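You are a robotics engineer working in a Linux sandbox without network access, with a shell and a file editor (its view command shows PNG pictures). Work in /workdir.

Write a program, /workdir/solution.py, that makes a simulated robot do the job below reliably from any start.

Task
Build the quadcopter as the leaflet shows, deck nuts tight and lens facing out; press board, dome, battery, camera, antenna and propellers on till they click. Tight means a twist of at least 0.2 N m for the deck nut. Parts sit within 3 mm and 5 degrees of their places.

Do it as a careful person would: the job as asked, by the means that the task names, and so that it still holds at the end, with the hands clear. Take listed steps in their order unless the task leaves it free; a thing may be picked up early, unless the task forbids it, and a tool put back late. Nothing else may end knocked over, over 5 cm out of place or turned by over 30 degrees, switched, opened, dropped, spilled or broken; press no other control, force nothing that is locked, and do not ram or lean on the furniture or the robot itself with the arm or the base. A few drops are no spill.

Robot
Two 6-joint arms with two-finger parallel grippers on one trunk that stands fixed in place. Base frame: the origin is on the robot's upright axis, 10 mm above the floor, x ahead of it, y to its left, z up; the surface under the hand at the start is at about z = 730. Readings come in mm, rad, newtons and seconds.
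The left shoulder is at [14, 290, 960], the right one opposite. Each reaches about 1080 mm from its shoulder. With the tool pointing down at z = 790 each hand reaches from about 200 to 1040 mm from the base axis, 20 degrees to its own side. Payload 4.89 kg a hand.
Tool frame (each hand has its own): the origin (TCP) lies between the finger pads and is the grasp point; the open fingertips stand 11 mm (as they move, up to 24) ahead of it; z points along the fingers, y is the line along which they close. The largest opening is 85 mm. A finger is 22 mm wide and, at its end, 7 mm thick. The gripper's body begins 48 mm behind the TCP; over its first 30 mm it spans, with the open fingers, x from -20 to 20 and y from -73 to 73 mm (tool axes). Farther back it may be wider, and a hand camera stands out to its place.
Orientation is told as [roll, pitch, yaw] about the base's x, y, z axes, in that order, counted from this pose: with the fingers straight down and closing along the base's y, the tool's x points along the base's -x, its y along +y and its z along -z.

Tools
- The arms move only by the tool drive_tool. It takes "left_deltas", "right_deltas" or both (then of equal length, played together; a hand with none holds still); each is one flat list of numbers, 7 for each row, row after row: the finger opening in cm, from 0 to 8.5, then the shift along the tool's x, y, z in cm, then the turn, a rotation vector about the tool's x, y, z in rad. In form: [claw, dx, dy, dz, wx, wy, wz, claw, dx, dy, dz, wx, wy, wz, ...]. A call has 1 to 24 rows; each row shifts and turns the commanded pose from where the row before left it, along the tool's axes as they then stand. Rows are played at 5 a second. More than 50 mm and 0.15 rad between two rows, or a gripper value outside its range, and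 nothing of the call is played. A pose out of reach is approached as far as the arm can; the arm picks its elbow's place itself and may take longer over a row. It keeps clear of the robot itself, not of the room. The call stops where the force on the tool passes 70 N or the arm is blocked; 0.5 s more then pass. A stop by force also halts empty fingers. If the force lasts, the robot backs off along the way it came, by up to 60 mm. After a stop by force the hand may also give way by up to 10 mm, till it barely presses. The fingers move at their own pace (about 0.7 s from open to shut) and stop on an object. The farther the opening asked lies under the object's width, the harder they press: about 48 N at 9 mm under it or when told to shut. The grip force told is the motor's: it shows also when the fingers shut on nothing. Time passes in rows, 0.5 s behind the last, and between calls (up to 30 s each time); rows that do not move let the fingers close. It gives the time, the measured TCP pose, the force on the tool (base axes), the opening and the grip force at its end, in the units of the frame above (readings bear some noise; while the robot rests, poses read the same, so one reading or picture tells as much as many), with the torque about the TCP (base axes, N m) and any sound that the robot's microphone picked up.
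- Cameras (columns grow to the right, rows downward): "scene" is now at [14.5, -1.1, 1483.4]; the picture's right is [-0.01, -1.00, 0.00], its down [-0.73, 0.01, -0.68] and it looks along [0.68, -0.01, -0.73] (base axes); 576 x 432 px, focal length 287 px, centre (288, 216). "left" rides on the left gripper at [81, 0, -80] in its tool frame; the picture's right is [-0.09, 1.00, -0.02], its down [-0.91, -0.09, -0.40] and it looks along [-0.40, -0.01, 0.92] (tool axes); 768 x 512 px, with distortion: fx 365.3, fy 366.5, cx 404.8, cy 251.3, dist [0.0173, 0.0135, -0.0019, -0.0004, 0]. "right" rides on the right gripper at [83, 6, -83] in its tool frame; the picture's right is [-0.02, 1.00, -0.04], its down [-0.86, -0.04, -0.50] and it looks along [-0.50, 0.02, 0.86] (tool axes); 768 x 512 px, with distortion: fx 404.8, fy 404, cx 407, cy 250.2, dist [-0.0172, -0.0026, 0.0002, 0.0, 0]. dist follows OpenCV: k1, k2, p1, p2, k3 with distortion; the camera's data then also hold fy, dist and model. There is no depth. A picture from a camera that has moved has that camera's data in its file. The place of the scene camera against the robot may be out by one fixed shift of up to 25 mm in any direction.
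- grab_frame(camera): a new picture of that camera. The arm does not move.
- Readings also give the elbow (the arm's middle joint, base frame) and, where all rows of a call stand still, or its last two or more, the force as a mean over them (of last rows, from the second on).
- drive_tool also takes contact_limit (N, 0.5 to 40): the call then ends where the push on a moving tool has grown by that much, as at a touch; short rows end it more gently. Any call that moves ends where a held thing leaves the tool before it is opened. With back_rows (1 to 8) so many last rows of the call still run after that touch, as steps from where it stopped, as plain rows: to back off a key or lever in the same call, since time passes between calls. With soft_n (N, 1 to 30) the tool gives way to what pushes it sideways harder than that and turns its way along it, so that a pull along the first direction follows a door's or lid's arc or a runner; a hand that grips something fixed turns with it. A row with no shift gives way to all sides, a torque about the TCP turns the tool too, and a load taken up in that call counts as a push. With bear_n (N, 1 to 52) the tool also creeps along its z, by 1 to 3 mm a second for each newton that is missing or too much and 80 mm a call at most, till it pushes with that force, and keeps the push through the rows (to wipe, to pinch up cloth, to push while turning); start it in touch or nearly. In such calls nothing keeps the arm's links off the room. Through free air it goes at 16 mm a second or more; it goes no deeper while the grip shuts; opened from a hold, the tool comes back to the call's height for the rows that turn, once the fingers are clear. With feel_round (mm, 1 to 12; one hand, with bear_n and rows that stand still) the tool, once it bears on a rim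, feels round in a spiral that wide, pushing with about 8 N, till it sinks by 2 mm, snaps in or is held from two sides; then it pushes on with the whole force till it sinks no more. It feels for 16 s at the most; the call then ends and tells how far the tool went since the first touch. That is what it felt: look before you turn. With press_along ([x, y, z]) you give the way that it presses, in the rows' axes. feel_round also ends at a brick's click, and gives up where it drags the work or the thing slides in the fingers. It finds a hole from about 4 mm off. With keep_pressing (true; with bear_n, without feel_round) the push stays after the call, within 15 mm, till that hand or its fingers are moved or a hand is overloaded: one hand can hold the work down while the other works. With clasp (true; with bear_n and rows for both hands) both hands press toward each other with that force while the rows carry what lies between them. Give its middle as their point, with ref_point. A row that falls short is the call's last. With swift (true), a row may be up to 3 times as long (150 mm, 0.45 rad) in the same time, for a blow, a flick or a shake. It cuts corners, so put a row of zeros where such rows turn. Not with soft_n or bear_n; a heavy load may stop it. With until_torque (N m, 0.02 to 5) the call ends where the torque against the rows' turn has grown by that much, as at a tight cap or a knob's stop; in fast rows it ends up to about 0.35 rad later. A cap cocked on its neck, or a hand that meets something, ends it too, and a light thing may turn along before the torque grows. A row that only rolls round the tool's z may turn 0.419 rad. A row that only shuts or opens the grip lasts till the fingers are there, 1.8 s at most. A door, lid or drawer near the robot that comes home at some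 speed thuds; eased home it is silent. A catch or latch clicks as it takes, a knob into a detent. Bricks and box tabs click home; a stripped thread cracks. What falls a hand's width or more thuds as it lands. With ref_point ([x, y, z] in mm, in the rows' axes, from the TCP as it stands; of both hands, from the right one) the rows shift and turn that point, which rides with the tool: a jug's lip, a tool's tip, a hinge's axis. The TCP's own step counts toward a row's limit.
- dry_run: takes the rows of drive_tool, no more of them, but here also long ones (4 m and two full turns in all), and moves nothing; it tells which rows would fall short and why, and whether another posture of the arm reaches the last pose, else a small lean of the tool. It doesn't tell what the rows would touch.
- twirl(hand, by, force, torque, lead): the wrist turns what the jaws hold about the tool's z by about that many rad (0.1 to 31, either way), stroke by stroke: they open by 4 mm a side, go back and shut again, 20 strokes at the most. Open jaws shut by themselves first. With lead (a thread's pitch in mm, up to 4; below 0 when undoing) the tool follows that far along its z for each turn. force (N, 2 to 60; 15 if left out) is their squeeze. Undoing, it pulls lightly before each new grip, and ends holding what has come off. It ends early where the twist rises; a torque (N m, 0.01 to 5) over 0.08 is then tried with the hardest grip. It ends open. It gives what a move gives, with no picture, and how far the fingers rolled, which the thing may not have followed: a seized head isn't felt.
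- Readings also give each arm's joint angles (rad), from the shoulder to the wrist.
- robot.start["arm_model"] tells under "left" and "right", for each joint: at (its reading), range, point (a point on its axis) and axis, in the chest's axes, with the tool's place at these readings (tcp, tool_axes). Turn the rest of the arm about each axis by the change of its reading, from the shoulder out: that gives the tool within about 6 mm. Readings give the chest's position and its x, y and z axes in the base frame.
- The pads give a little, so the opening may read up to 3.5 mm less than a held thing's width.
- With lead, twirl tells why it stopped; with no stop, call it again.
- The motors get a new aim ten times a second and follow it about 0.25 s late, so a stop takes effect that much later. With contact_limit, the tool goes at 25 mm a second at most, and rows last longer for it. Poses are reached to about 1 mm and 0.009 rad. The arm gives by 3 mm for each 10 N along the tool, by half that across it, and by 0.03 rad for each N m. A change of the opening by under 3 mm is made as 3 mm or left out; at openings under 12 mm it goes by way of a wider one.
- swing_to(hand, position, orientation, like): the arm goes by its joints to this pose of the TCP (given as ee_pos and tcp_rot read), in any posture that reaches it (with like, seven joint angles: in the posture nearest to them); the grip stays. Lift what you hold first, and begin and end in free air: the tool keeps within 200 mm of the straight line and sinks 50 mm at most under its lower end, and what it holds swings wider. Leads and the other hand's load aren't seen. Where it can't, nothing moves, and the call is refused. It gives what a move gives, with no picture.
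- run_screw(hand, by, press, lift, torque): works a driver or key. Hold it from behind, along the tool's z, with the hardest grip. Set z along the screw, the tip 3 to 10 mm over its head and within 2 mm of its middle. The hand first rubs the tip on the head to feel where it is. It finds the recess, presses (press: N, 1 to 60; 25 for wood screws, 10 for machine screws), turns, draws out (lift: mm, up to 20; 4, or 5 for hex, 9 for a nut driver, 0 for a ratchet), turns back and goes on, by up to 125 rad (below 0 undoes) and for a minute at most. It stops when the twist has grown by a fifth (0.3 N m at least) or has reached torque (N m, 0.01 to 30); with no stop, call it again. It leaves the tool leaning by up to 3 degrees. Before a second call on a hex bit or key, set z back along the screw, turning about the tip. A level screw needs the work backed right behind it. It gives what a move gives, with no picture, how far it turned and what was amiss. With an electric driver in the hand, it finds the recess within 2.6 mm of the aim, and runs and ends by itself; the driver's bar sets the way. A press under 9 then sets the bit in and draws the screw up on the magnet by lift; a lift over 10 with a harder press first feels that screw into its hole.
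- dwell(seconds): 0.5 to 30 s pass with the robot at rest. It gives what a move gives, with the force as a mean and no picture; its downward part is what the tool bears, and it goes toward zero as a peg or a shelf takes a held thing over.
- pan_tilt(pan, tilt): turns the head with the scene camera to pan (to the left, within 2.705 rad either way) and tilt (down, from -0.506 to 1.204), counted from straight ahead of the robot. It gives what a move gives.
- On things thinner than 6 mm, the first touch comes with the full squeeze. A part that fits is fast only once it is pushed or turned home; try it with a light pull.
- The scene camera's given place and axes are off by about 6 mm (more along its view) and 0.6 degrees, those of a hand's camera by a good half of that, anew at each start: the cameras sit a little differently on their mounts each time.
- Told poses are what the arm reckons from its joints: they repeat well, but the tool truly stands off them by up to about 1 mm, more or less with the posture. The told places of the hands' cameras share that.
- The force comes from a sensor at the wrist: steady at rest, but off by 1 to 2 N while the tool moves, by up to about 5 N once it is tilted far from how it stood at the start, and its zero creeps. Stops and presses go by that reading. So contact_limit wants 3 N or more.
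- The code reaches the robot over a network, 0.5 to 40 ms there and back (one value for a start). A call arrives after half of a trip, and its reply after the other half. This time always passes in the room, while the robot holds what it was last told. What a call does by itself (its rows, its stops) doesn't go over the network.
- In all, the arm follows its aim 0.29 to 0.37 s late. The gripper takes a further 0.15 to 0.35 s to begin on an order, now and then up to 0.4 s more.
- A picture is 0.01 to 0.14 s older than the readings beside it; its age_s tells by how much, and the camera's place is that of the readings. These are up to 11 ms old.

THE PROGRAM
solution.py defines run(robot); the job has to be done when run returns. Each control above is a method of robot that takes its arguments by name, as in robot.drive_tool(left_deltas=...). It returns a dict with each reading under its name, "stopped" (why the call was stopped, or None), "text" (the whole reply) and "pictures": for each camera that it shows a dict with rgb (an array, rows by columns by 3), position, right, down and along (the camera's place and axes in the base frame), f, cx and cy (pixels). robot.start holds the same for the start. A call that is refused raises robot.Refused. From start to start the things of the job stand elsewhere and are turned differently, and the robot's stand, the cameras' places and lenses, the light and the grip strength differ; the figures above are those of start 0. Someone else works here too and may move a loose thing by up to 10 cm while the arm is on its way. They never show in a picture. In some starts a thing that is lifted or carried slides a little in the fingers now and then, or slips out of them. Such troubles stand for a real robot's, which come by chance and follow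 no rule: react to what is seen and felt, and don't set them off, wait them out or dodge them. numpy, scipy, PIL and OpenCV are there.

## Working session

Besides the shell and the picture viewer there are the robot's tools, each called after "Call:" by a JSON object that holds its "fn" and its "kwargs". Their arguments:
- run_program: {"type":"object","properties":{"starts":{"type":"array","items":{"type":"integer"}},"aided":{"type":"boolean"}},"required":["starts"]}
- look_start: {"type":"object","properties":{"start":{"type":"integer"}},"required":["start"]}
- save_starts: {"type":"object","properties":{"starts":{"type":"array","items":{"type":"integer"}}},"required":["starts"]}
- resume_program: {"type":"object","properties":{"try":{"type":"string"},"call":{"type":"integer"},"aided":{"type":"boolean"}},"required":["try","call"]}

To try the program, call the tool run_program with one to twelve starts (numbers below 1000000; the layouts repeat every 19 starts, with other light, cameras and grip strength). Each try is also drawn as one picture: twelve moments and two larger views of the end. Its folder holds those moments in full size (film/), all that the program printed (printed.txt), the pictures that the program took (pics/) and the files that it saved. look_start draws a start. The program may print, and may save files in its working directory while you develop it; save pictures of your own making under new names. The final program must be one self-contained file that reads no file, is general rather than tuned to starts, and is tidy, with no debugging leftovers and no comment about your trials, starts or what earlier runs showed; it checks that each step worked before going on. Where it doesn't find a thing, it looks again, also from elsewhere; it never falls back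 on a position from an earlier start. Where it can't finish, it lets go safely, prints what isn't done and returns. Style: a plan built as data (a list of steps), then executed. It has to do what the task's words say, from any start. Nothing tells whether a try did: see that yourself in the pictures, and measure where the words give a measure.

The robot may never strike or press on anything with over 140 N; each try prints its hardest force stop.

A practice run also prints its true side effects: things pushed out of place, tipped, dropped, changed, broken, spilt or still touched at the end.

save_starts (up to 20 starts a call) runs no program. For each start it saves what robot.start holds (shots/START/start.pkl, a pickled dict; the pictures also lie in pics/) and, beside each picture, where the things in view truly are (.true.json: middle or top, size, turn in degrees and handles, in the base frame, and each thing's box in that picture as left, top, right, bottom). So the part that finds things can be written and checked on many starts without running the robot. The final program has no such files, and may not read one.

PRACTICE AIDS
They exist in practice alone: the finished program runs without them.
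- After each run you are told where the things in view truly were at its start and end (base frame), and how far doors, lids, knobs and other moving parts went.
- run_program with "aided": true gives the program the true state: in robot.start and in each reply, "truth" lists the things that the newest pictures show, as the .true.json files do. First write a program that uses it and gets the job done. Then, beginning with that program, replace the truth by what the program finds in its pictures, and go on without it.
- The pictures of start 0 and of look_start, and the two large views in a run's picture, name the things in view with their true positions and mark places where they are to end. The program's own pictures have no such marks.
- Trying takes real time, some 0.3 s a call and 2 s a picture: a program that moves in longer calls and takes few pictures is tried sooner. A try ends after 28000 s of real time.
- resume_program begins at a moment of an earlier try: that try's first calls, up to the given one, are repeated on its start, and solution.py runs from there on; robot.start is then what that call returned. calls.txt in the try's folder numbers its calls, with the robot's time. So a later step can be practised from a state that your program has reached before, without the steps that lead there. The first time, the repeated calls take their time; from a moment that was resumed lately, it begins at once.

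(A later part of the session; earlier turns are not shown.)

```bash
cd /workdir && cat src/h_build.py src/i_plan.py
```

```text
# ----------------------------------------------------------------------------
# Building
# ----------------------------------------------------------------------------

SITE_REACH = 780.0  # how far the frame may be from either arm's upright axis
TIGHT = 0.2  # N m
STROKE = 2.8  # the wrist turns a nut from minus to plus this angle
FORCES = (12, 22, 32, 42, 52)  # a part is pressed with one after the other till it clicks


@dataclass(frozen=True, eq=False)
class Seat:
    """Where a part goes on its host, which is another seat's part or else the frame."""
    kind: Kind
    pose: np.ndarray
    lead: float  # at this height above its seat the part meets its pegs or rim
    play: float  # at this height it is safely on them
    host: "Seat" = None
    tips: bool = False  # pressing the part home would tip the frame, unless the other hand holds that down


def footprint(pose):
    """Convex outlines that cover the finished quadcopter and the fingers that work on it."""
    return [apply(pose, oblong(118, 52, at=(-9, 0))), *(apply(pose @ turn(z=sign * np.pi / 4), oblong(145, 34)) for sign in SIGNS)]


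def painted(outlines):
    layer = np.zeros(GRID.shape[:2], np.uint8)
    for outline in outlines:
        paint(layer, outline)
    return layer > 0


class Builder(Handler):
    """The steps of the plan."""

    def __init__(self, robot):
        super().__init__(robot)
        self.fitted = {}  # for each seat, its part's pose in the frame's axes
        self.fast = set()  # the seats whose parts have clicked or are screwed down

    # The site

    def choose_site(self, trapped):
        """A pose for the frame with room round it, with an end toward each hand and with few parts to be moved."""
        table, places, now = self.table, GRID[::5, ::5].reshape(-1, 2), levelled(self.frame.pose, self.table.z)
        places = places[(np.abs(places[:, 1]) < 300) & (places[:, 0] > 420) & (places[:, 0] < 800)]
        poses = np.array([now] + [shift(*place, table.z) @ turn(z=heading(now) + angle) for angle in np.radians(np.arange(-90, 91, 15)) for place in places])
        origin = shift(600)
        points = apply(inverse(origin), np.dstack([GRID, GRID[..., :1] * 0])[::4, ::4][painted(footprint(origin))[::4, ::4]])
        spots, centres = cells(np.array([apply(pose, points) for pose in poses])), poses[:, :2, 3]
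        cost = np.maximum(0, 6 - sample(table.clutter, spots).min(1)) + np.maximum(0, sample(distances(table.mat), spots).max(1) - 5)
        cost += 0.2 * np.maximum(0, 170 - sample(table.wall, cells(centres))) + 0.004 * norm(centres - [620, 0])
        cost += sum(np.maximum(0, norm(centres - hand.chain.points[0, :2]) - SITE_REACH) for hand in self.hands)
        cost += 20 * np.maximum(0, np.abs((poses[:, :2, 0] * unit(centres)).sum(1)) - 0.55)
        cost += [(0.7 + len(self.fitted)) * (distance > 0) + 0.004 * distance + 0.3 * angle for distance, angle in (apart(now, pose) for pose in poses)]
        for part in table.parts:
            if part.kind is not FRAME:
                gap = sample(distances(painted([apply(part.pose, part.shape.corners)])), spots).min(1)
                cost += 100 * (gap < 15) if part is trapped else gap < 6
        dbg("site", cost.min(), cost[0], P6(poses[cost.argmin()]), "frame", P6(self.frame.pose))  #DBG
        return poses[cost.argmin()]

    def intruders(self):
        """The loose parts on the site."""
        return [part for part in self.table.parts if part.kind is not FRAME and (painted([apply(part.pose, part.shape.corners)]) & self.site).any()]

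    def take_site(self, trapped=None):
        """Make room and put the frame there, away from a part that may be trapped under it."""
        site = self.choose_site(trapped)
        self.site = painted(footprint(site))
        for _ in range(24):
            distance, angle = apart(site, self.frame.pose)
            if self.intruders() or tilt(self.frame.pose) > 0.6:
                self.set_aside([*self.intruders(), self.frame][0])
            elif distance < 4 and angle < 0.04 and self.frame.rests:
                return
            elif way := cheapest(self.onward(way, site) for way in self.grasps(self.frame, self.grips(FRAME.grips))):
                self.move(way)
            else:
                self.set_aside(self.frame)
        raise Setback("the frame does not get to its site")

    def set_out(self, _):
        """Put the frame where both hands can work on it, and see that all else still lies where it did."""
        self.take_site()
        self.survey()

    # What is fitted

    def place_of(self, seat):
        """The pose that a seat's part is to have."""
        host = self.frame.pose @ self.fitted.get(seat.host, np.eye(4))
        return host @ shift(*(self.table.scale - 1) * seat.pose[:3, 3]) @ seat.pose

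    def spins(self, seat):
        """The turns in which a part fits its seat."""
        folds = seat.kind.folds or 12
        return [turn(z=2 * np.pi * k / folds) for k in range(folds)]

    def bodies(self, *but):
        """The frame (seat None) and the fitted parts, but for some, as blockers."""
        return [(self.table.shapes[seat.kind if seat else FRAME], self.frame.pose @ pose, -0.1)
                for seat, pose in {None: np.eye(4), **self.fitted}.items() if seat not in but]

    def record(self, seat, pose):
        """Make a part one with the frame or, with no pose, count it as loose again."""
        if pose is None:
            del self.fitted[seat]
        else:
            self.fitted[seat] = inverse(self.frame.pose) @ pose
        self.loose = list((Counter({kind: kind.count for kind in LOOSE}) - Counter(seat.kind for seat in self.fitted)).elements())
        members = [(FRAME, np.eye(4))] + [(seat.kind, pose) for seat, pose in self.fitted.items()]
        self.frame.shape = Shape(*([apply(pose, self.table.scale * corners) for kind, pose in members for corners in kind.solids[group]]
                                   for group in range(3)), pitch=2.5)

    def sight(self, view, seat):
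        """Find the quadcopter in a picture and then, more exactly, the seat's host. Gives the pose for the seat's part."""
        view.blockers += [(gripper(0), hand.pose, 3) for hand in self.hands if hand.steadying]
        if not any(self.table.follow(self.frame, [view], *search) for search in ((5, 0.06), (20, 0.4), (2, 0, FAINT))):
            raise Setback("the quadcopter is not where it was")
        host = self.frame.pose @ self.fitted.get(seat.host, np.eye(4))
        shape, others = self.table.shapes[seat.host.kind if seat.host else FRAME], self.bodies(seat.host)
        found = refine([view], [(shape, host)], RESTING, (5, 3, 2, 1.5) if seat.host else (2, 1.5), others)
        dbg("host", P6(inverse(host) @ found), edge_score([view], shape, found, others))  #DBG
        place = found @ inverse(host) @ self.place_of(seat)
        if seat.host:
            self.fitted[seat.host] = inverse(self.frame.pose) @ found
        return place

    def sits(self, views, seat):
        """Whether pictures show a fitted part on its seat."""
        shape, others = self.table.shapes[seat.kind], self.bodies(seat) + [part.body() for part in self.intruders()]
        found = refine(views, [(shape, self.frame.pose @ self.fitted[seat])], (0.05, 0.05, 2, 0.003, 0.003, 0.05), (5, 3, 2, 1.5), others)
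        score, gap = edge_score(views, shape, found, others) / seat.kind.crisp, (found - self.place_of(seat))[2, 3]
        dbg("INSPECT", seat.kind.name, score, P6(inverse(self.place_of(seat)) @ found))  #DBG
        return score > FAIR and gap < (2.5 if seat in self.fast else seat.play)

    def inspect(self, hand, seat):
        view = hand.look()
        self.sight(view, seat)
        if not self.sits([view], seat):
            raise Setback(f"the {seat.kind.name} does not seem to sit on its seat")

    def review(self, views):
        """Also see that the parts that only lie on their seats still do."""
        super().review(views)
        for seat in [seat for seat in self.fitted if seat not in self.fast]:
            pose = self.frame.pose @ self.fitted[seat]
            near = [view for view in in_sight(views, self.table.shapes[seat.kind], pose) if norm(view.eye - pose[:3, 3]) < 300]
            if len(near) > 1 and not self.sits(near, seat):
                self.record(seat, None)

    # Laying a part on its seat

    def fetch(self, seat):
        """Take a part for a seat, after setting it straight or clearing the way if need be. None if one lies on the seat."""
        for _ in range(12):
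            self.site, place = painted(footprint(self.frame.pose)), self.place_of(seat)
            parts = sorted(self.intruders(), key=lambda part: (part.kind is seat.kind, -part.middle[2]))[:1] or self.parts_of(seat.kind)
            for part in self.table.parts:
                if part.kind is seat.kind and self.lies_on(part, seat):
                    self.table.parts.remove(part)
                    return self.record(seat, part.pose)
            grasps = [way for part in parts if part.kind is seat.kind and part.upright for way in self.grasps(part, self.grips(part.kind.grips))]
            way = cheapest(self.onward(way, place @ spin, 0.004 * norm((place @ spin @ way.grip @ way.hand.mount - self.frame.pose)[:2, 3]))
                           for way in sorted(grasps, key=lambda way: way.cost)[:8] for spin in self.spins(seat))
            if way and not way.blockers:
                self.pick(way)
                return way
            part = way.blockers[0] if way and self.frame not in way.blockers else parts[0]
            way = self.way_aside(part)
            if way and self.frame not in way.blockers:
                self.move(way)
            else:
                self.take_site(part)
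        raise Setback(f"there is no way to bring the {seat.kind.name} to its seat")

    def lies_on(self, part, seat):
        """Whether a loose part has come to lie on its seat's pegs or in its rim."""
        miss = inverse(self.place_of(seat)) @ part.pose
        askew = seat.kind.folds in (1, 2, 4) and min(apart(miss, spin)[1] for spin in self.spins(seat)) > 0.07
        return norm(miss[:2, 3]) < 1.5 and miss[2, 3] < seat.play and tilt(miss) < 0.1 and not askew

    def home_in(self, hand, goal):
        """Bring the held part to a pose, as nearly as the arm's steps of a millimetre allow."""
        hand.line(goal @ inverse(hand.held.pose), 40, rest=1)
        for _ in range(3):
            miss = (goal - hand.pose @ hand.held.pose)[:2, 3]
            if np.abs(miss).max() < 0.6:
                break
            hand.line(shift(*miss.round()) @ hand.aim, rest=1)

    def enter(self, way, seat):
        """Lower the held part on to its pegs or into its rim."""
        hand, spin, lead = way.hand, inverse(self.place_of(seat)) @ way.goal, seat.lead * self.table.scale
        self.travel(hand, self.over(hand, way.goal @ inverse(hand.held.pose)))
        goal = self.sight(self.regard(hand), seat) @ spin
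        if hand.feel(shift(z=lead + 4) @ goal @ inverse(hand.held.pose)) > 2:
            raise Setback(f"something is in the way of the {seat.kind.name}")
        hand.heard = ""

        def gap():
            dbg("GAP", seat.kind.name, np.array(offset[:2]), P6(inverse(goal) @ hand.pose @ hand.held.pose))  #DBG
            return 0.0 if "snap" in hand.heard else (hand.pose @ hand.held.pose - goal)[2, 3]

        for offset in [(0, 0), (0, 0), *ring(0.8, sides=4), *ring(1.4, sides=8)]:
            goal = self.sight(self.regard(hand), seat) @ spin
            self.home_in(hand, shift(*offset[:2], lead + 2) @ goal)
            hand.feel(shift(z=-lead - 4) @ hand.aim, 8)
            if gap() > seat.play:
                hand.bear(8)
            if gap() <= seat.play:
                return
            hand.line(shift(z=lead + 3 - gap()) @ hand.pose, 40, rest=1)
        raise Setback(f"the {seat.kind.name} does not go on to its seat")

    def lay(self, seat, push=False):
        """Put a part on its seat and, if told so, push it home before letting go."""
        way = seat not in self.fitted and self.fetch(seat)
        if not way:
            return
        self.enter(way, seat)
        self.push_home(way.hand, seat, FORCES * push)
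        miss = inverse(self.place_of(seat)) @ self.let_go(way.hand).pose
        self.record(seat, self.place_of(seat) @ shift(z=seat.lead * (seat.play > seat.lead)) @ turn(z=heading(miss)))
        self.inspect(way.hand, seat)

    # Making it fast

    def push_home(self, hand, seat, forces):
        """Bear ever harder on a part till it clicks or the fingers slide over it, and ease off."""
        level = hand.pose[2, 3]
        for force in forces:
            if "snap" not in hand.heard and hand.pose[2, 3] > level - 5:
                hand.bear(force, 5)
                dbg("PRESS", seat.kind.name, force, hand.pose[2, 3] - level, hand.force, hand.heard)  #DBG
        hand.ease()
        if "snap" in hand.heard:
            self.fast.add(seat)

    def approach(self, seat, grips):
        """Bring a free hand over a fitted part, with its camera away from the other hand. Gives the way that it takes."""
        part = Part(seat.kind, self.table.shapes[seat.kind], shift(z=3) @ self.frame.pose @ self.fitted[seat])
        ways = [way for way in self.grasps(part, grips) if not way.hand.steadying]
        for way in ways:
            tool = part.pose @ way.grip
            way.cost += 0.2 * apart(way.hand.pose, tool)[1] - 0.05 * sum(apart(hand.pose, tool @ way.hand.mount)[0] for hand in self.hands if hand.steadying)
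        if not (way := cheapest(ways)):
            raise Setback(f"the {seat.kind.name} is out of reach")
        self.travel(way.hand, shift(z=35) @ part.pose @ way.grip, way.width and way.width + MARGIN)
        self.sight(way.hand.look(), seat)
        return way

    def steady(self, seat):
        """Hold the frame down: the hand on the side away from a seat bears on a motor arm there."""
        place, centre = self.place_of(seat)[:3, 3], self.frame.pose[:3, 3]
        helper = max(self.hands, key=lambda hand: hand.sign * np.cross(place, centre)[2])
        beams = [apply(pose, self.table.scale * np.array([46, 0, 8])) for arm, pose in self.fitted.items()
                 if arm.kind in (RED_ARM, YELLOW_ARM) and arm.pose[0, 3] * seat.pose[0, 3] < 0]
        beam = max(beams, key=lambda beam: helper.sign * np.cross(place, unit(apply(self.frame.pose, beam)))[2])
        grip = shift(*beam + fingertip(0) * UP) @ turn(z=np.pi * (seat.pose[0, 3] < 0)) @ DOWN
        self.travel(helper, self.over(helper, self.frame.pose @ grip), 0)
        self.sight(helper.look(), seat)
        if helper.feel(shift(z=-3) @ self.frame.pose @ grip, 20) > 6:
            raise Setback("the fingers met something on their way to hold the frame down")
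        helper.bear(14, keep_pressing=True)
        helper.steadying = True

    def press_on(self, seat):
        """Put a part on its seat and press it till it clicks: between the fingers, or else with their tips."""
        self.lay(seat, not seat.tips)
        crown = self.table.shapes[seat.kind].corners[:, 2].max() / self.table.scale
        for listed in (seat.kind.grips, [(0, crown, 0, angle) for angle in ALL_ROUND]):
            if seat in self.fast:
                return
            if seat.tips:
                self.steady(seat)
            way = self.approach(seat, self.grips(listed))
            way.hand.heard = ""
            if way.hand.feel(shift(z=2 if way.width else -2) @ self.frame.pose @ self.fitted[seat] @ way.grip, 20) > seat.play + 2:
                raise Setback(f"the fingers met something on their way to the {seat.kind.name}")
            way.hand.grip(0)
            self.push_home(way.hand, seat, FORCES)
            way.hand.grip(way.width and way.width + MARGIN)
            for hand in [way.hand] + [hand for hand in self.hands if hand.steadying]:
                hand.rise(40)
                hand.steadying = False
            self.travel(way.hand, self.over(way.hand, way.hand.aim))
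            self.inspect(way.hand, seat)
        if seat not in self.fast:
            print(f"The {seat.kind.name} sits on its seat and was pressed with full force, but no click was heard.")

    def screw_on(self, seat):
        """Put a nut on its stud, run it down stroke by stroke and make it tight, bearing on it so that the frame stays put."""
        self.lay(seat)
        if seat in self.fast:
            return
        way = self.approach(seat, self.grips([(0, 7.5, 20, angle) for angle in ALL_ROUND]))
        hand, seated, twist = way.hand, False, 0.0
        for _ in range(14):
            hand.roll(-STROKE)
            hand.feel(shift(*(self.sight(hand.look(), seat) @ way.grip)[:3, 3]) @ turn(z=heading(hand.aim @ DOWN)) @ DOWN)
            zero, level = hand.twist, hand.pose[2, 3]
            hand.grip(0)
            if abs(hand.width + 1 - way.width) > 2.5:
                raise Setback("the deck nut is not between the fingers")
            zero = (zero + hand.twist) / 2
            hand.bear(12, 3)
            seated = seated or hand.roll(STROKE, bear_n=12, until_torque=0.12)
            while seated and hand.wrist < STROKE - 0.1 and twist < 1.5 * TIGHT and hand.pose[2, 3] > level - 5:
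                hand.roll(hand.wrist + 0.1, rest=1, bear_n=18)
                twist = max(twist, hand.twist - zero)
            dbg("STROKE", hand.pose[2, 3] - level, hand.wrist, twist)  #DBG
            hand.ease()
            hand.grip(way.width + MARGIN)
            if twist > 1.25 * TIGHT:
                break
        else:
            raise Setback("the deck nut does not get tight")
        hand.rise(40)
        self.record(seat, self.place_of(seat))
        self.fast |= set(self.fitted)
        self.inspect(hand, seat)


# ----------------------------------------------------------------------------
# The plan
# ----------------------------------------------------------------------------

TRIES = 10


@dataclass(frozen=True)
class Step:
    text: str
    action: callable
    seat: Seat = None


def make_plan():
    """The steps in the leaflet's order. The frame's x points to its camera bay."""
    motors = ((YELLOW_ARM, YELLOW_PROPELLER, 45), (RED_ARM, RED_PROPELLER, 135), (YELLOW_ARM, YELLOW_PROPELLER, -135), (RED_ARM, RED_PROPELLER, -45))
    arms = [Seat(kind, turn(z=np.radians(angle)) @ shift(HOLES_RADIUS, 0, FRAME_TOP), 7.5, 2.5) for kind, _, angle in motors]
    plate = Seat(PLATE, shift(z=ARM_TOP), 10.5, 2.5)
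    nuts = [Seat(NUT, shift(sign * STUD_X, 0, DECK_TOP), 5.2, 7) for sign in SIGNS]
    clicking = [Seat(BOARD, shift(z=BOSS_TOP - ARM_TOP), 6, 4, plate),
                Seat(DOME, shift(z=DECK_TOP - ARM_TOP), 4.5, 3, plate),
                Seat(ANTENNA, shift(ANTENNA_X, 0, FRAME_TOP) @ turn(z=np.pi / 2), 8, 5, tips=True),
                Seat(CAMERA, shift(CAMERA_X, 0, FRAME_TOP), 4.8, 3.3, tips=True),
                Seat(BATTERY, shift(BATTERY_X, 0, FRAME_TOP) @ turn(z=np.pi / 2), 4.8, 3.3, tips=True)]
    clicking += [Seat(kind, shift(MOTOR_RADIUS - HOLES_RADIUS, 0, MOTOR_TOP - FRAME_TOP), 7.8, 5, arm) for (_, kind, _), arm in zip(motors, arms)]
    return [Step("find the parts", lambda builder, _: builder.get_bearings()),
            Step("set out the frame", Builder.set_out),
            *(Step(f"lay a {seat.kind.name} on the frame", Builder.lay, seat) for seat in (*arms, plate)),
            *(Step("screw a deck nut on", Builder.screw_on, seat) for seat in nuts),
            *(Step(f"press the {seat.kind.name} on", Builder.press_on, seat) for seat in clicking)]


def run(robot):
    builder, plan, done, setbacks = Builder(robot), make_plan(), set(), Counter()
    dbg_begin(builder, plan, done)  #DBG

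    def left():
        return [step for step in plan if step not in done or step.seat and step.seat not in builder.fitted]

    def attempt(action, *arguments):
        try:
            action(*arguments)
        except (Setback, robot.Refused) as setback:
            print(f"Setback: {setback}")
            dbg_setback(setback)  #DBG
            return False
        return True

    in_order = True
    in_order = OPT.get("in_order", True)  #DBG
    while left() and setbacks[step := left()[0]] < TRIES:
        dbg_step(builder, step, in_order)  #DBG
        if not in_order:
            in_order = attempt(builder.recover)
        elif in_order := attempt(step.action, builder, step.seat):
            done.add(step)
        setbacks[step] += not in_order
    if left():
        any(attempt(builder.stand_clear) for _ in range(3))
        print("Not done:", "; ".join(step.text for step in left()))
    for hand in builder.hands:
        attempt(builder.travel, hand, hand.parking)
```

```bash
cd /workdir && sed -n 270,280p src/e_find.py; sed -n 1,80p src/e_hunt.py; cat dev/s2.py dev/load.py dev/dbg.py dev/build.py dev/ed.py
```

```text
                    break
                near = max((norm(seeds - place) < 9 for place in seeds), key=np.sum)
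                part = self.identify(kind, np.array(seeds)[near].mean(0), sheets)
                CANDS.append(part)  #DBG
                seeds = list(np.array(seeds)[~near])
                if part.score > SURE:
                    admit(part)
                elif part.score > FAIR:
                    fair.append(part)
        for part in sorted(fair, key=lambda part: -part.score):
            admit(part)


# ----------------------------------------------------------------------------
# Hunting for a part that may lie any way up, on or under other things
# ----------------------------------------------------------------------------

DIRECTIONS = 8
FLIPS = Rotation.create_group("O")


def distance_maps(size, pixels, angles):
    """For each direction, every pixel's distance to the nearest given one whose edge normal points about that way."""
    maps = np.ones((DIRECTIONS, *size), np.uint8)
    for k in range(DIRECTIONS):
        columns, rows = pixels[np.cos(2 * (angles - k * np.pi / DIRECTIONS)) > 0.72].round().astype(int).T
        maps[k, rows, columns] = 0
    return np.array([cv2.distanceTransform(layer, cv2.DIST_L2, 3) for layer in maps])


def direction_of(angles):
    return np.round(angles * DIRECTIONS / np.pi).astype(int) % DIRECTIONS


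@cache
def aspects(shape):
    """Directions all round a shape; for each, some edge points that are seen from there, and their relative number."""
    height = np.linspace(-1, 1, 240)
    angle = 2.4 * np.arange(240)
    directions = np.c_[np.sqrt(1 - height ** 2)[:, None] * np.c_[np.cos(angle), np.sin(angle)], height]
    seen = [shape.seen_edges(shape.middle + 220 * direction) for direction in directions]
    counts = np.sqrt([len(index) for index in seen])
    return directions, np.array([index[np.arange(36) * len(index) // 36] for index in seen]), counts / counts.mean()


class Hunt:
    """Close pictures of one place, and their edges that the known parts do not account for."""

    def __init__(self, table, views, place):
        self.table, self.views = table, views
        self.sheets = [Sheet(view, table.z) for view in views]
        self.near = table.around(place)
        self.others = [part.body() for part in self.near]
        self.maps = [self.unexplained(view) for view in views]
        steps = np.arange(-132, 133, 4.0)
        self.space = np.stack(np.meshgrid(place[0] + steps, place[1] + steps, table.z + np.arange(4, 84, 4)), -1).reshape(-1, 3)
        self.random = np.random.default_rng(0)

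    def unexplained(self, view):
        cosine, sine = np.moveaxis(view.edge_field(0), 2, 0)
        rows, columns = np.nonzero((np.hypot(cosine, sine) > 0.55) & (cv2.resize(view.open_sight(), cosine.shape[::-1]) > 0.99))
        angles = np.arctan2(sine, cosine)[rows, columns] / 2
        new = np.ones(len(rows), bool)
        for shape, pose, _ in self.others:
            pixels, normals = view.trace(shape, pose, view.edges_of(shape, pose))
            new &= distance_maps(cosine.shape, pixels, np.arctan2(normals[:, 1], normals[:, 0]))[direction_of(angles), rows, columns] > 3.5
        return distance_maps(cosine.shape, np.c_[columns, rows][new], angles[new])

    def votes(self, kind):
        """For each point of the space, how likely the kind's patch lies there, by new edges and by colour or paleness."""
        blur, edges, colour = max(6.0, 0.3 * kind.patch[2] ** 0.5), [], []
        for sheet, maps in zip(self.sheets, self.maps):
            grey = sheet.seen & ~sheet.bare & (sheet.saturation < 0.25)
            tinted, pale = sheet.tinted(*kind.tint) if kind.tint else grey, grey & (sheet.light > 1.2)
            layers = np.float32(np.dstack([tinted, tinted if kind.tint and kind.patch[3] > 0.5 else pale]))
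            colour.append(sample(cv2.GaussianBlur(layers, (0, 0), blur / CELL), cells(sheet.behind(self.space))))
            edges.append(sample(cv2.GaussianBlur(np.float32(maps.min(0) < 2), (0, 0), 2 * blur), sheet.view.project(self.space)))
        votes = (np.sqrt(edges).mean(0)[:, None] * np.sqrt(colour).mean(0) ** 2).astype(float) ** 4 + 1e-30
        return (votes / votes.sum(0)).mean(1)

    def merits(self, shape, turns, middles, slack):
        """How well the shape's edges lie on unexplained ones, for many poses at once."""
        directions, templates, weights = aspects(shape)
        backs, total = turns.as_matrix().transpose(0, 2, 1), 0
        for view, maps in zip(self.views, self.maps):
            aspect = (turns.apply(view.eye - middles, inverse=True) @ directions.T).argmax(1)
            points = (shape.points - shape.middle)[templates[aspect]] @ backs + middles[:, None]
            pixels = view.project(points)
            along = view.project(points + 0.1 * shape.tangents[templates[aspect]] @ backs) - pixels
            columns, rows = np.moveaxis(np.clip(pixels.round(), 0, np.array(maps.shape[:0:-1]) - 1).astype(int), 2, 0)
            misses = maps[direction_of(np.arctan2(along[..., 0], -along[..., 1])), rows, columns]
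exec(open('/workdir/dev/load.py').read())
ims=[]
for n,si in ((727,11),(543,9)):
    v,b=at('025',n);seat=b.S[si];h=[h for h in b.hands if h.held]
    if h: v.blockers.append((h[0].held.shape,v.tool@h[0].held.pose,1))
    place=b.sight(v,seat);b.frame.pose=place@inverse(b.place_of(seat))@b.frame.pose
    ims.append(shown(v,b,2)[300:1024,430:1200])
save('m1',mont(ims,2))
import os
os.environ['OMP_NUM_THREADS']='1';os.environ['OPENBLAS_NUM_THREADS']='1'
import glob,time
for _f in sorted(glob.glob('/workdir/src/*.py')): exec(compile(open(_f).read(),_f,'exec'))
exec(open('/workdir/dev/tools.py').read())
def dbg(*a): print(*[round(float(x),3) if isinstance(x,(float,np.floating)) else x for x in a])
def P6(T): return np.r_[T[:3,3],np.degrees(rotvec(T))]
def loadv(f):
    d=pickle.load(open(f,'rb'));v=View.__new__(View)
    v.rgb=cv2.imdecode(d['png'],1).astype(np.float32)
    for k in ('told','pose','focal','centre','lens','tool','side','width'): setattr(v,k,d[k])
    v.fields={};v.blockers=[(gripper(round(v.width)),v.tool,1.0)];v.n=int(f[-8:-4]);return v
def loadrun(d):
    log,seen=pickle.load(open(d+'/log.pkl','rb'));V={}
    for k,n in log: V.setdefault(k,[]).append(loadv(f'{d}/v{n:04d}.pkl'))
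    T={}
    for t in seen: T[(t['name'],*t['centre'])]=t
    return V,list(T.values())
def save(n,im): cv2.imwrite(f'/workdir/v/{n}.png',im)
def bgr(v): return np.ascontiguousarray(v.rgb[...,::-1]).astype(np.uint8)
_src=open('/workdir/dev/dbg.py').read()
exec(_src[_src.index('def _seats'):_src.index('def _full')]+_src[_src.index('def restore'):_src.index('def dbg_mark')])
CANDS=[]
def rdir(r): return glob.glob(f'/workdir/runs/{r}*')[0]
class _R: start=pickle.load(open('/workdir/shots/0/start.pkl','rb'))
def at(r,n):
    """view n of run r and the builder's belief at the next picture"""
    d=rdir(r);v=loadv(f'{d}/v{n:04d}.pkl');return v,belief(f'{d}/v{n:04d}.pkl')
def belief(f):
    b=Builder(_R);b.plan=make_plan();restore(b,b.plan,pickle.load(open(f,'rb'))['state']);b.S=_seats(b.plan);return b
def full(r,n):
    import zlib
    d=pickle.loads(zlib.decompress(open(f'{rdir(r)}/state{n:04d}.z','rb').read()))
    class R: start=d['start']
    b=Builder(R);b.plan=make_plan();restore(b,b.plan,d);b.S=_seats(b.plan);return b
def shown(v,b,k=1):
    im=cv2.resize(bgr(v),None,fx=k,fy=k,interpolation=cv2.INTER_CUBIC)
    B=[(p.shape,p.pose,(0,255,0)) for p in b.table.parts]+[(h.held.shape,v.tool@h.held.pose,(255,0,255)) for h in b.hands if h.held]
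    for s,p,c in B:
        for u in v.trace(s,p,v.edges_of(s,p,[(a,q,0) for a,q,_ in B if q is not p]))[0]: cv2.circle(im,tuple(int(x) for x in ((u+.5)*k-.5)*4),2,c,-1,cv2.LINE_AA,2)
    return im
import pickle as _pk, time as _tm, zlib as _zl, base64 as _b64, traceback as _tb
_C=[0];CANDS=[];_SB=[0]
_LOG=open('log.txt','w')
def dbg(*a):
    with np.printoptions(suppress=True,precision=2,linewidth=250):
        print(f'[{_C[0]}]',' '.join(' '.join(str(round(float(x),2) if isinstance(x,(float,np.floating)) and abs(x-.95)>.06 else round(float(x),3) if isinstance(x,(float,np.floating)) else x) for x in a).split()),flush=True,file=_LOG)
def dbg_reply(h,r):
    _C[0]+=1
    ex={k:v for k,v in r.items() if k in ('heard','fingers rolled','strokes') or (k not in h.robot.start and 'allow' not in k and 'mean force' not in k and k!='truth' and not k.startswith('stopped in'))}
    dbg('.',h.side[0],r['clock'],h.reading('ee_pos'),'F',h.force,'Tz',h.reading('torque')[2],'w',h.width,r[h.side+'_grasp_force'],(r['stopped'] or '').split(': ',1)[-1][:90],ex or '')
def dbg_view(h,v):
    _C[0]+=1;v.n=_C[0]
    _pk.dump(dict(png=cv2.imencode('.png',v.rgb.astype(np.uint8))[1],told=v.told,pose=v.pose,focal=v.focal,centre=v.centre,lens=v.lens,tool=v.tool,width=h.width,side=h.side,state=_light()),open(f'v{_C[0]:04d}.pkl','wb'))
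def P6(T): return np.r_[T[:3,3],np.degrees(rotvec(T))]
def dbg_table(b):
    tb=b.table
    im=np.zeros(GRID.shape[:2]+(3,),np.uint8);im[tb.mat]=90;im[b.site]=140;im[tb.wall<0]=(0,0,120);im[tb.clutter<0]=(0,160,255);im[tb.boxes<0]=(255,0,160)
    for p in tb.parts:
        for s in p.shape.solids: paint(im,apply(p.pose,s),(0,255,0))
    cv2.imwrite(f'map{_C[0]:04d}.png',im)
    dbg('STOCK',len(tb.parts)-1,'of',len(b.loose),[(p.kind.name,round(p.score,2),p.rests) for p in tb.parts if p.score<SURE or not p.rests])
_B=[None,None]
def _part(p): return p and (p.kind.name,p.pose,p.rests,p.score)
def _light():
    b,plan=_B[:2]
    if b is None: return None
    return dict(z=b.table.z,scale=b.table.scale,parts=[_part(p) for p in b.table.parts],fitted=[(_sid(s,plan),p) for s,p in b.fitted.items()],fast=[_sid(s,plan) for s in b.fast],held=[_part(h.held) for h in b.hands])
def _seats(plan): return list(dict.fromkeys(st.seat for st in plan if st.seat))
def _sid(s,plan): return _seats(plan).index(s)
def _full(b,tag):
    tb=b.table
    d=dict(_light(),tag=tag,setout=_B[1][1] in _B[2],active=b.hands.index(b.active),slipped=[_part(h.slipped) for h in b.hands],snags=b.snags,call=_C[0],start={k:v for k,v in b.hands[0].robot.start.items() if k not in('truth',)},maps=[np.packbits(m) for m in (tb.mat,tb.wall<0,tb.clutter<0,tb.boxes<0,b.site)],
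      hands=[{k:({a:c for a,c in v.items() if a not in('pictures','truth')} if k=='reply' else v) for k,v in vars(h).items() if k not in('robot','chain','held','parking','slipped')} for h in b.hands])
    d['start']['pictures']={k:dict(v,rgb=np.zeros((2,2,3),np.uint8)) for k,v in d['start']['pictures'].items()}
    open(f'state{_C[0]:04d}.z','wb').write(_zl.compress(_pk.dumps(d)))
def restore(b,plan,d):
    K={k.name:k for k in (FRAME,*LOOSE)};tb=b.table=Table(d['z'],d['scale']);S=_seats(plan)
    mk=lambda p:p and Part(K[p[0]],tb.shapes[K[p[0]]],*p[1:])
    tb.parts=[mk(p) for p in d['parts']]
    for i,p in d['fitted']: b.record(S[i],b.frame.pose@p)
    b.fast={S[i] for i in d['fast']}
    for h,p in zip(b.hands,d['held']): h.held=mk(p)
    if 'maps' in d:
        m=[np.unpackbits(x)[:tb.mat.size].reshape(tb.mat.shape)>0 for x in d['maps']]
        tb.mat,b.site=m[0],m[4];tb.wall,tb.clutter,tb.boxes=map(distances,m[1:4])
        for h,v in zip(b.hands,d['hands']): vars(h).update(v)
        b.active=b.hands[d.get('active',0)];b.snags=d.get('snags',[])
        for h,p in zip(b.hands,d.get('slipped',())): h.slipped=mk(p)
def dbg_mark(b,tag,*a): _full(b,tag);dbg('MARK',tag)
class Quit(Exception): pass
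def dbg_setback(e):
    _SB[0]+=1;dbg('SETBACK',e)
    if _SB[0]>=OPT.get('setbacks',99): _full(_B[0],'trouble');raise Quit
def dbg_begin(b,plan,done):
    _B[:]=b,list(plan)
    if RESUME:
        restore(b,plan,RESUME);_C[0]=RESUME['call'];OPT.setdefault('in_order',RESUME['tag']!='trouble')
        done|={s for i,s in enumerate(plan) if i==0 or i==1 and RESUME.get('setout',True) or s.seat in (b.fitted if i<7 else b.fast)}
        if 'experiment' in globals(): experiment(b,plan)
    _B.append(done)
    plan[:]=[s for i,s in enumerate(plan) if i not in OPT.get('skip',())]
def dbg_step(b,step,ok):
    i=_B[1].index(step)
    _full(b,i if ok else 'trouble');dbg('=====',i,step.text if ok else 'recover','cpu',_tm.process_time())
    if i>=OPT.get('until',99): raise Quit
    if _C[0]>OPT.get('calls',2600): raise Quit
_run=run
def run(robot):
    global RESUME
    if RESUME:
        RESUME=_pk.loads(_zl.decompress(_b64.b64decode(RESUME)));real=robot
        class R:
            start=RESUME['start']
            def __getattr__(s,k): return getattr(real,k)
        robot=R()
    try: _run(robot)
    except Quit: pass
    except Exception: dbg('CRASH',_tb.format_exc());raise
    dbg('END')
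"""build.py [final] [state=path] [exp=file] [until=N] [setbacks=N] [skip=..] [first=N]"""
import sys,glob,base64
a=dict(x.split('=',1) if '=' in x else (x,1) for x in sys.argv[1:])
s=''.join(open(f).read() for f in sorted(glob.glob('/workdir/src/*.py')))
if 'final' in a: s=''.join(l for l in s.splitlines(True) if '#DBG' not in l)
else:
    st=a.pop('state',None);ex=a.pop('exp',None)
    s+=f"\nOPT={ {k:eval(v) for k,v in a.items()} }\nRESUME={base64.b64encode(open(st,'rb').read()) if st else None!r}\n"+open('/workdir/dev/dbg.py').read()+(open(ex).read() if ex else '')
compile(s,'solution.py','exec');open('/workdir/solution.py','w').write(s);print(len(s.splitlines()),'lines')
def sub(f,a,b,n=1):
    f='/workdir/src/'+f+'.py';s=open(f).read();assert s.count(a)>=1,(f,a);assert n==0 or s.count(a)==n,(f,a,s.count(a));open(f,'w').write(s.replace(a,b))
def cut(f,a,z,b):
    f='/workdir/src/'+f+'.py';s=open(f).read();i=s.index(a);j=s.index(z,i) if z else len(s);open(f,'w').write(s[:i]+b+s[j:])
```

```bash
cd /workdir && ls runs/025*/ | grep '^v0' | tr '\n' ' '; sed -i 's/(727,11)/(728,11)/' dev/s2.py && python dev/s2.py
```

```text
v0205.pkl v0208.pkl v0211.pkl v0214.pkl v0216.pkl v0222.pkl v0224.pkl v0226.pkl v0234.pkl v0242.pkl v0250.pkl v0258.pkl v0266.pkl v0274.pkl v0282.pkl v0309.pkl v0312.pkl v0314.pkl v0317.pkl v0321.pkl v0323.pkl v0329.pkl v0331.pkl v0333.pkl v0341.pkl v0349.pkl v0357.pkl v0365.pkl v0373.pkl v0381.pkl v0389.pkl v0422.pkl v0425.pkl v0427.pkl v0429.pkl v0431.pkl v0433.pkl v0435.pkl v0438.pkl v0440.pkl v0442.pkl v0444.pkl v0446.pkl v0448.pkl v0450.pkl v0452.pkl v0454.pkl v0456.pkl v0458.pkl v0460.pkl v0462.pkl v0465.pkl v0468.pkl v0470.pkl v0477.pkl v0479.pkl v0482.pkl v0485.pkl v0488.pkl v0490.pkl v0498.pkl v0501.pkl v0503.pkl v0506.pkl v0509.pkl v0514.pkl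 v0516.pkl v0518.pkl v0520.pkl v0522.pkl v0524.pkl v0526.pkl v0528.pkl v0531.pkl v0534.pkl v0537.pkl v0543.pkl v0550.pkl v0552.pkl v0554.pkl v0556.pkl v0558.pkl v0560.pkl v0562.pkl v0564.pkl v0566.pkl v0568.pkl v0570.pkl v0573.pkl v0575.pkl v0577.pkl v0579.pkl v0581.pkl v0583.pkl v0586.pkl v0590.pkl v0603.pkl v0609.pkl v0611.pkl v0613.pkl v0615.pkl v0617.pkl v0620.pkl v0622.pkl v0624.pkl v0626.pkl v0628.pkl v0630.pkl v0633.pkl v0635.pkl v0637.pkl v0639.pkl v0641.pkl v0643.pkl v0646.pkl v0648.pkl v0651.pkl v0655.pkl v0657.pkl v0662.pkl v0668.pkl v0673.pkl v0679.pkl v0684.pkl v0690.pkl v0693.pkl v0697.pkl v0709.pkl v0711.pkl v0714.pkl v0718.pkl v0721.pkl v0723.pkl v0728.pkl v0733.pkl v0738.pkl v0744.pkl v0749.pkl v0754.pkl v0759.pkl v0765.pkl v0770.pkl v0775.pkl v0780.pkl v0785.pkl v0792.pkl follow frame 1.134 [-0.02 -0.36  0.    0.    0.    0.01] True
host [-0.36 -0.37  0.    0.    0.   -0.74] 0.262
follow frame 1.203 [ 0.11  0.07 -0.   -0.   -0.    0.  ] True
host [-0.29 -0.47  0.    0.    0.   -0.96] 0.621
```

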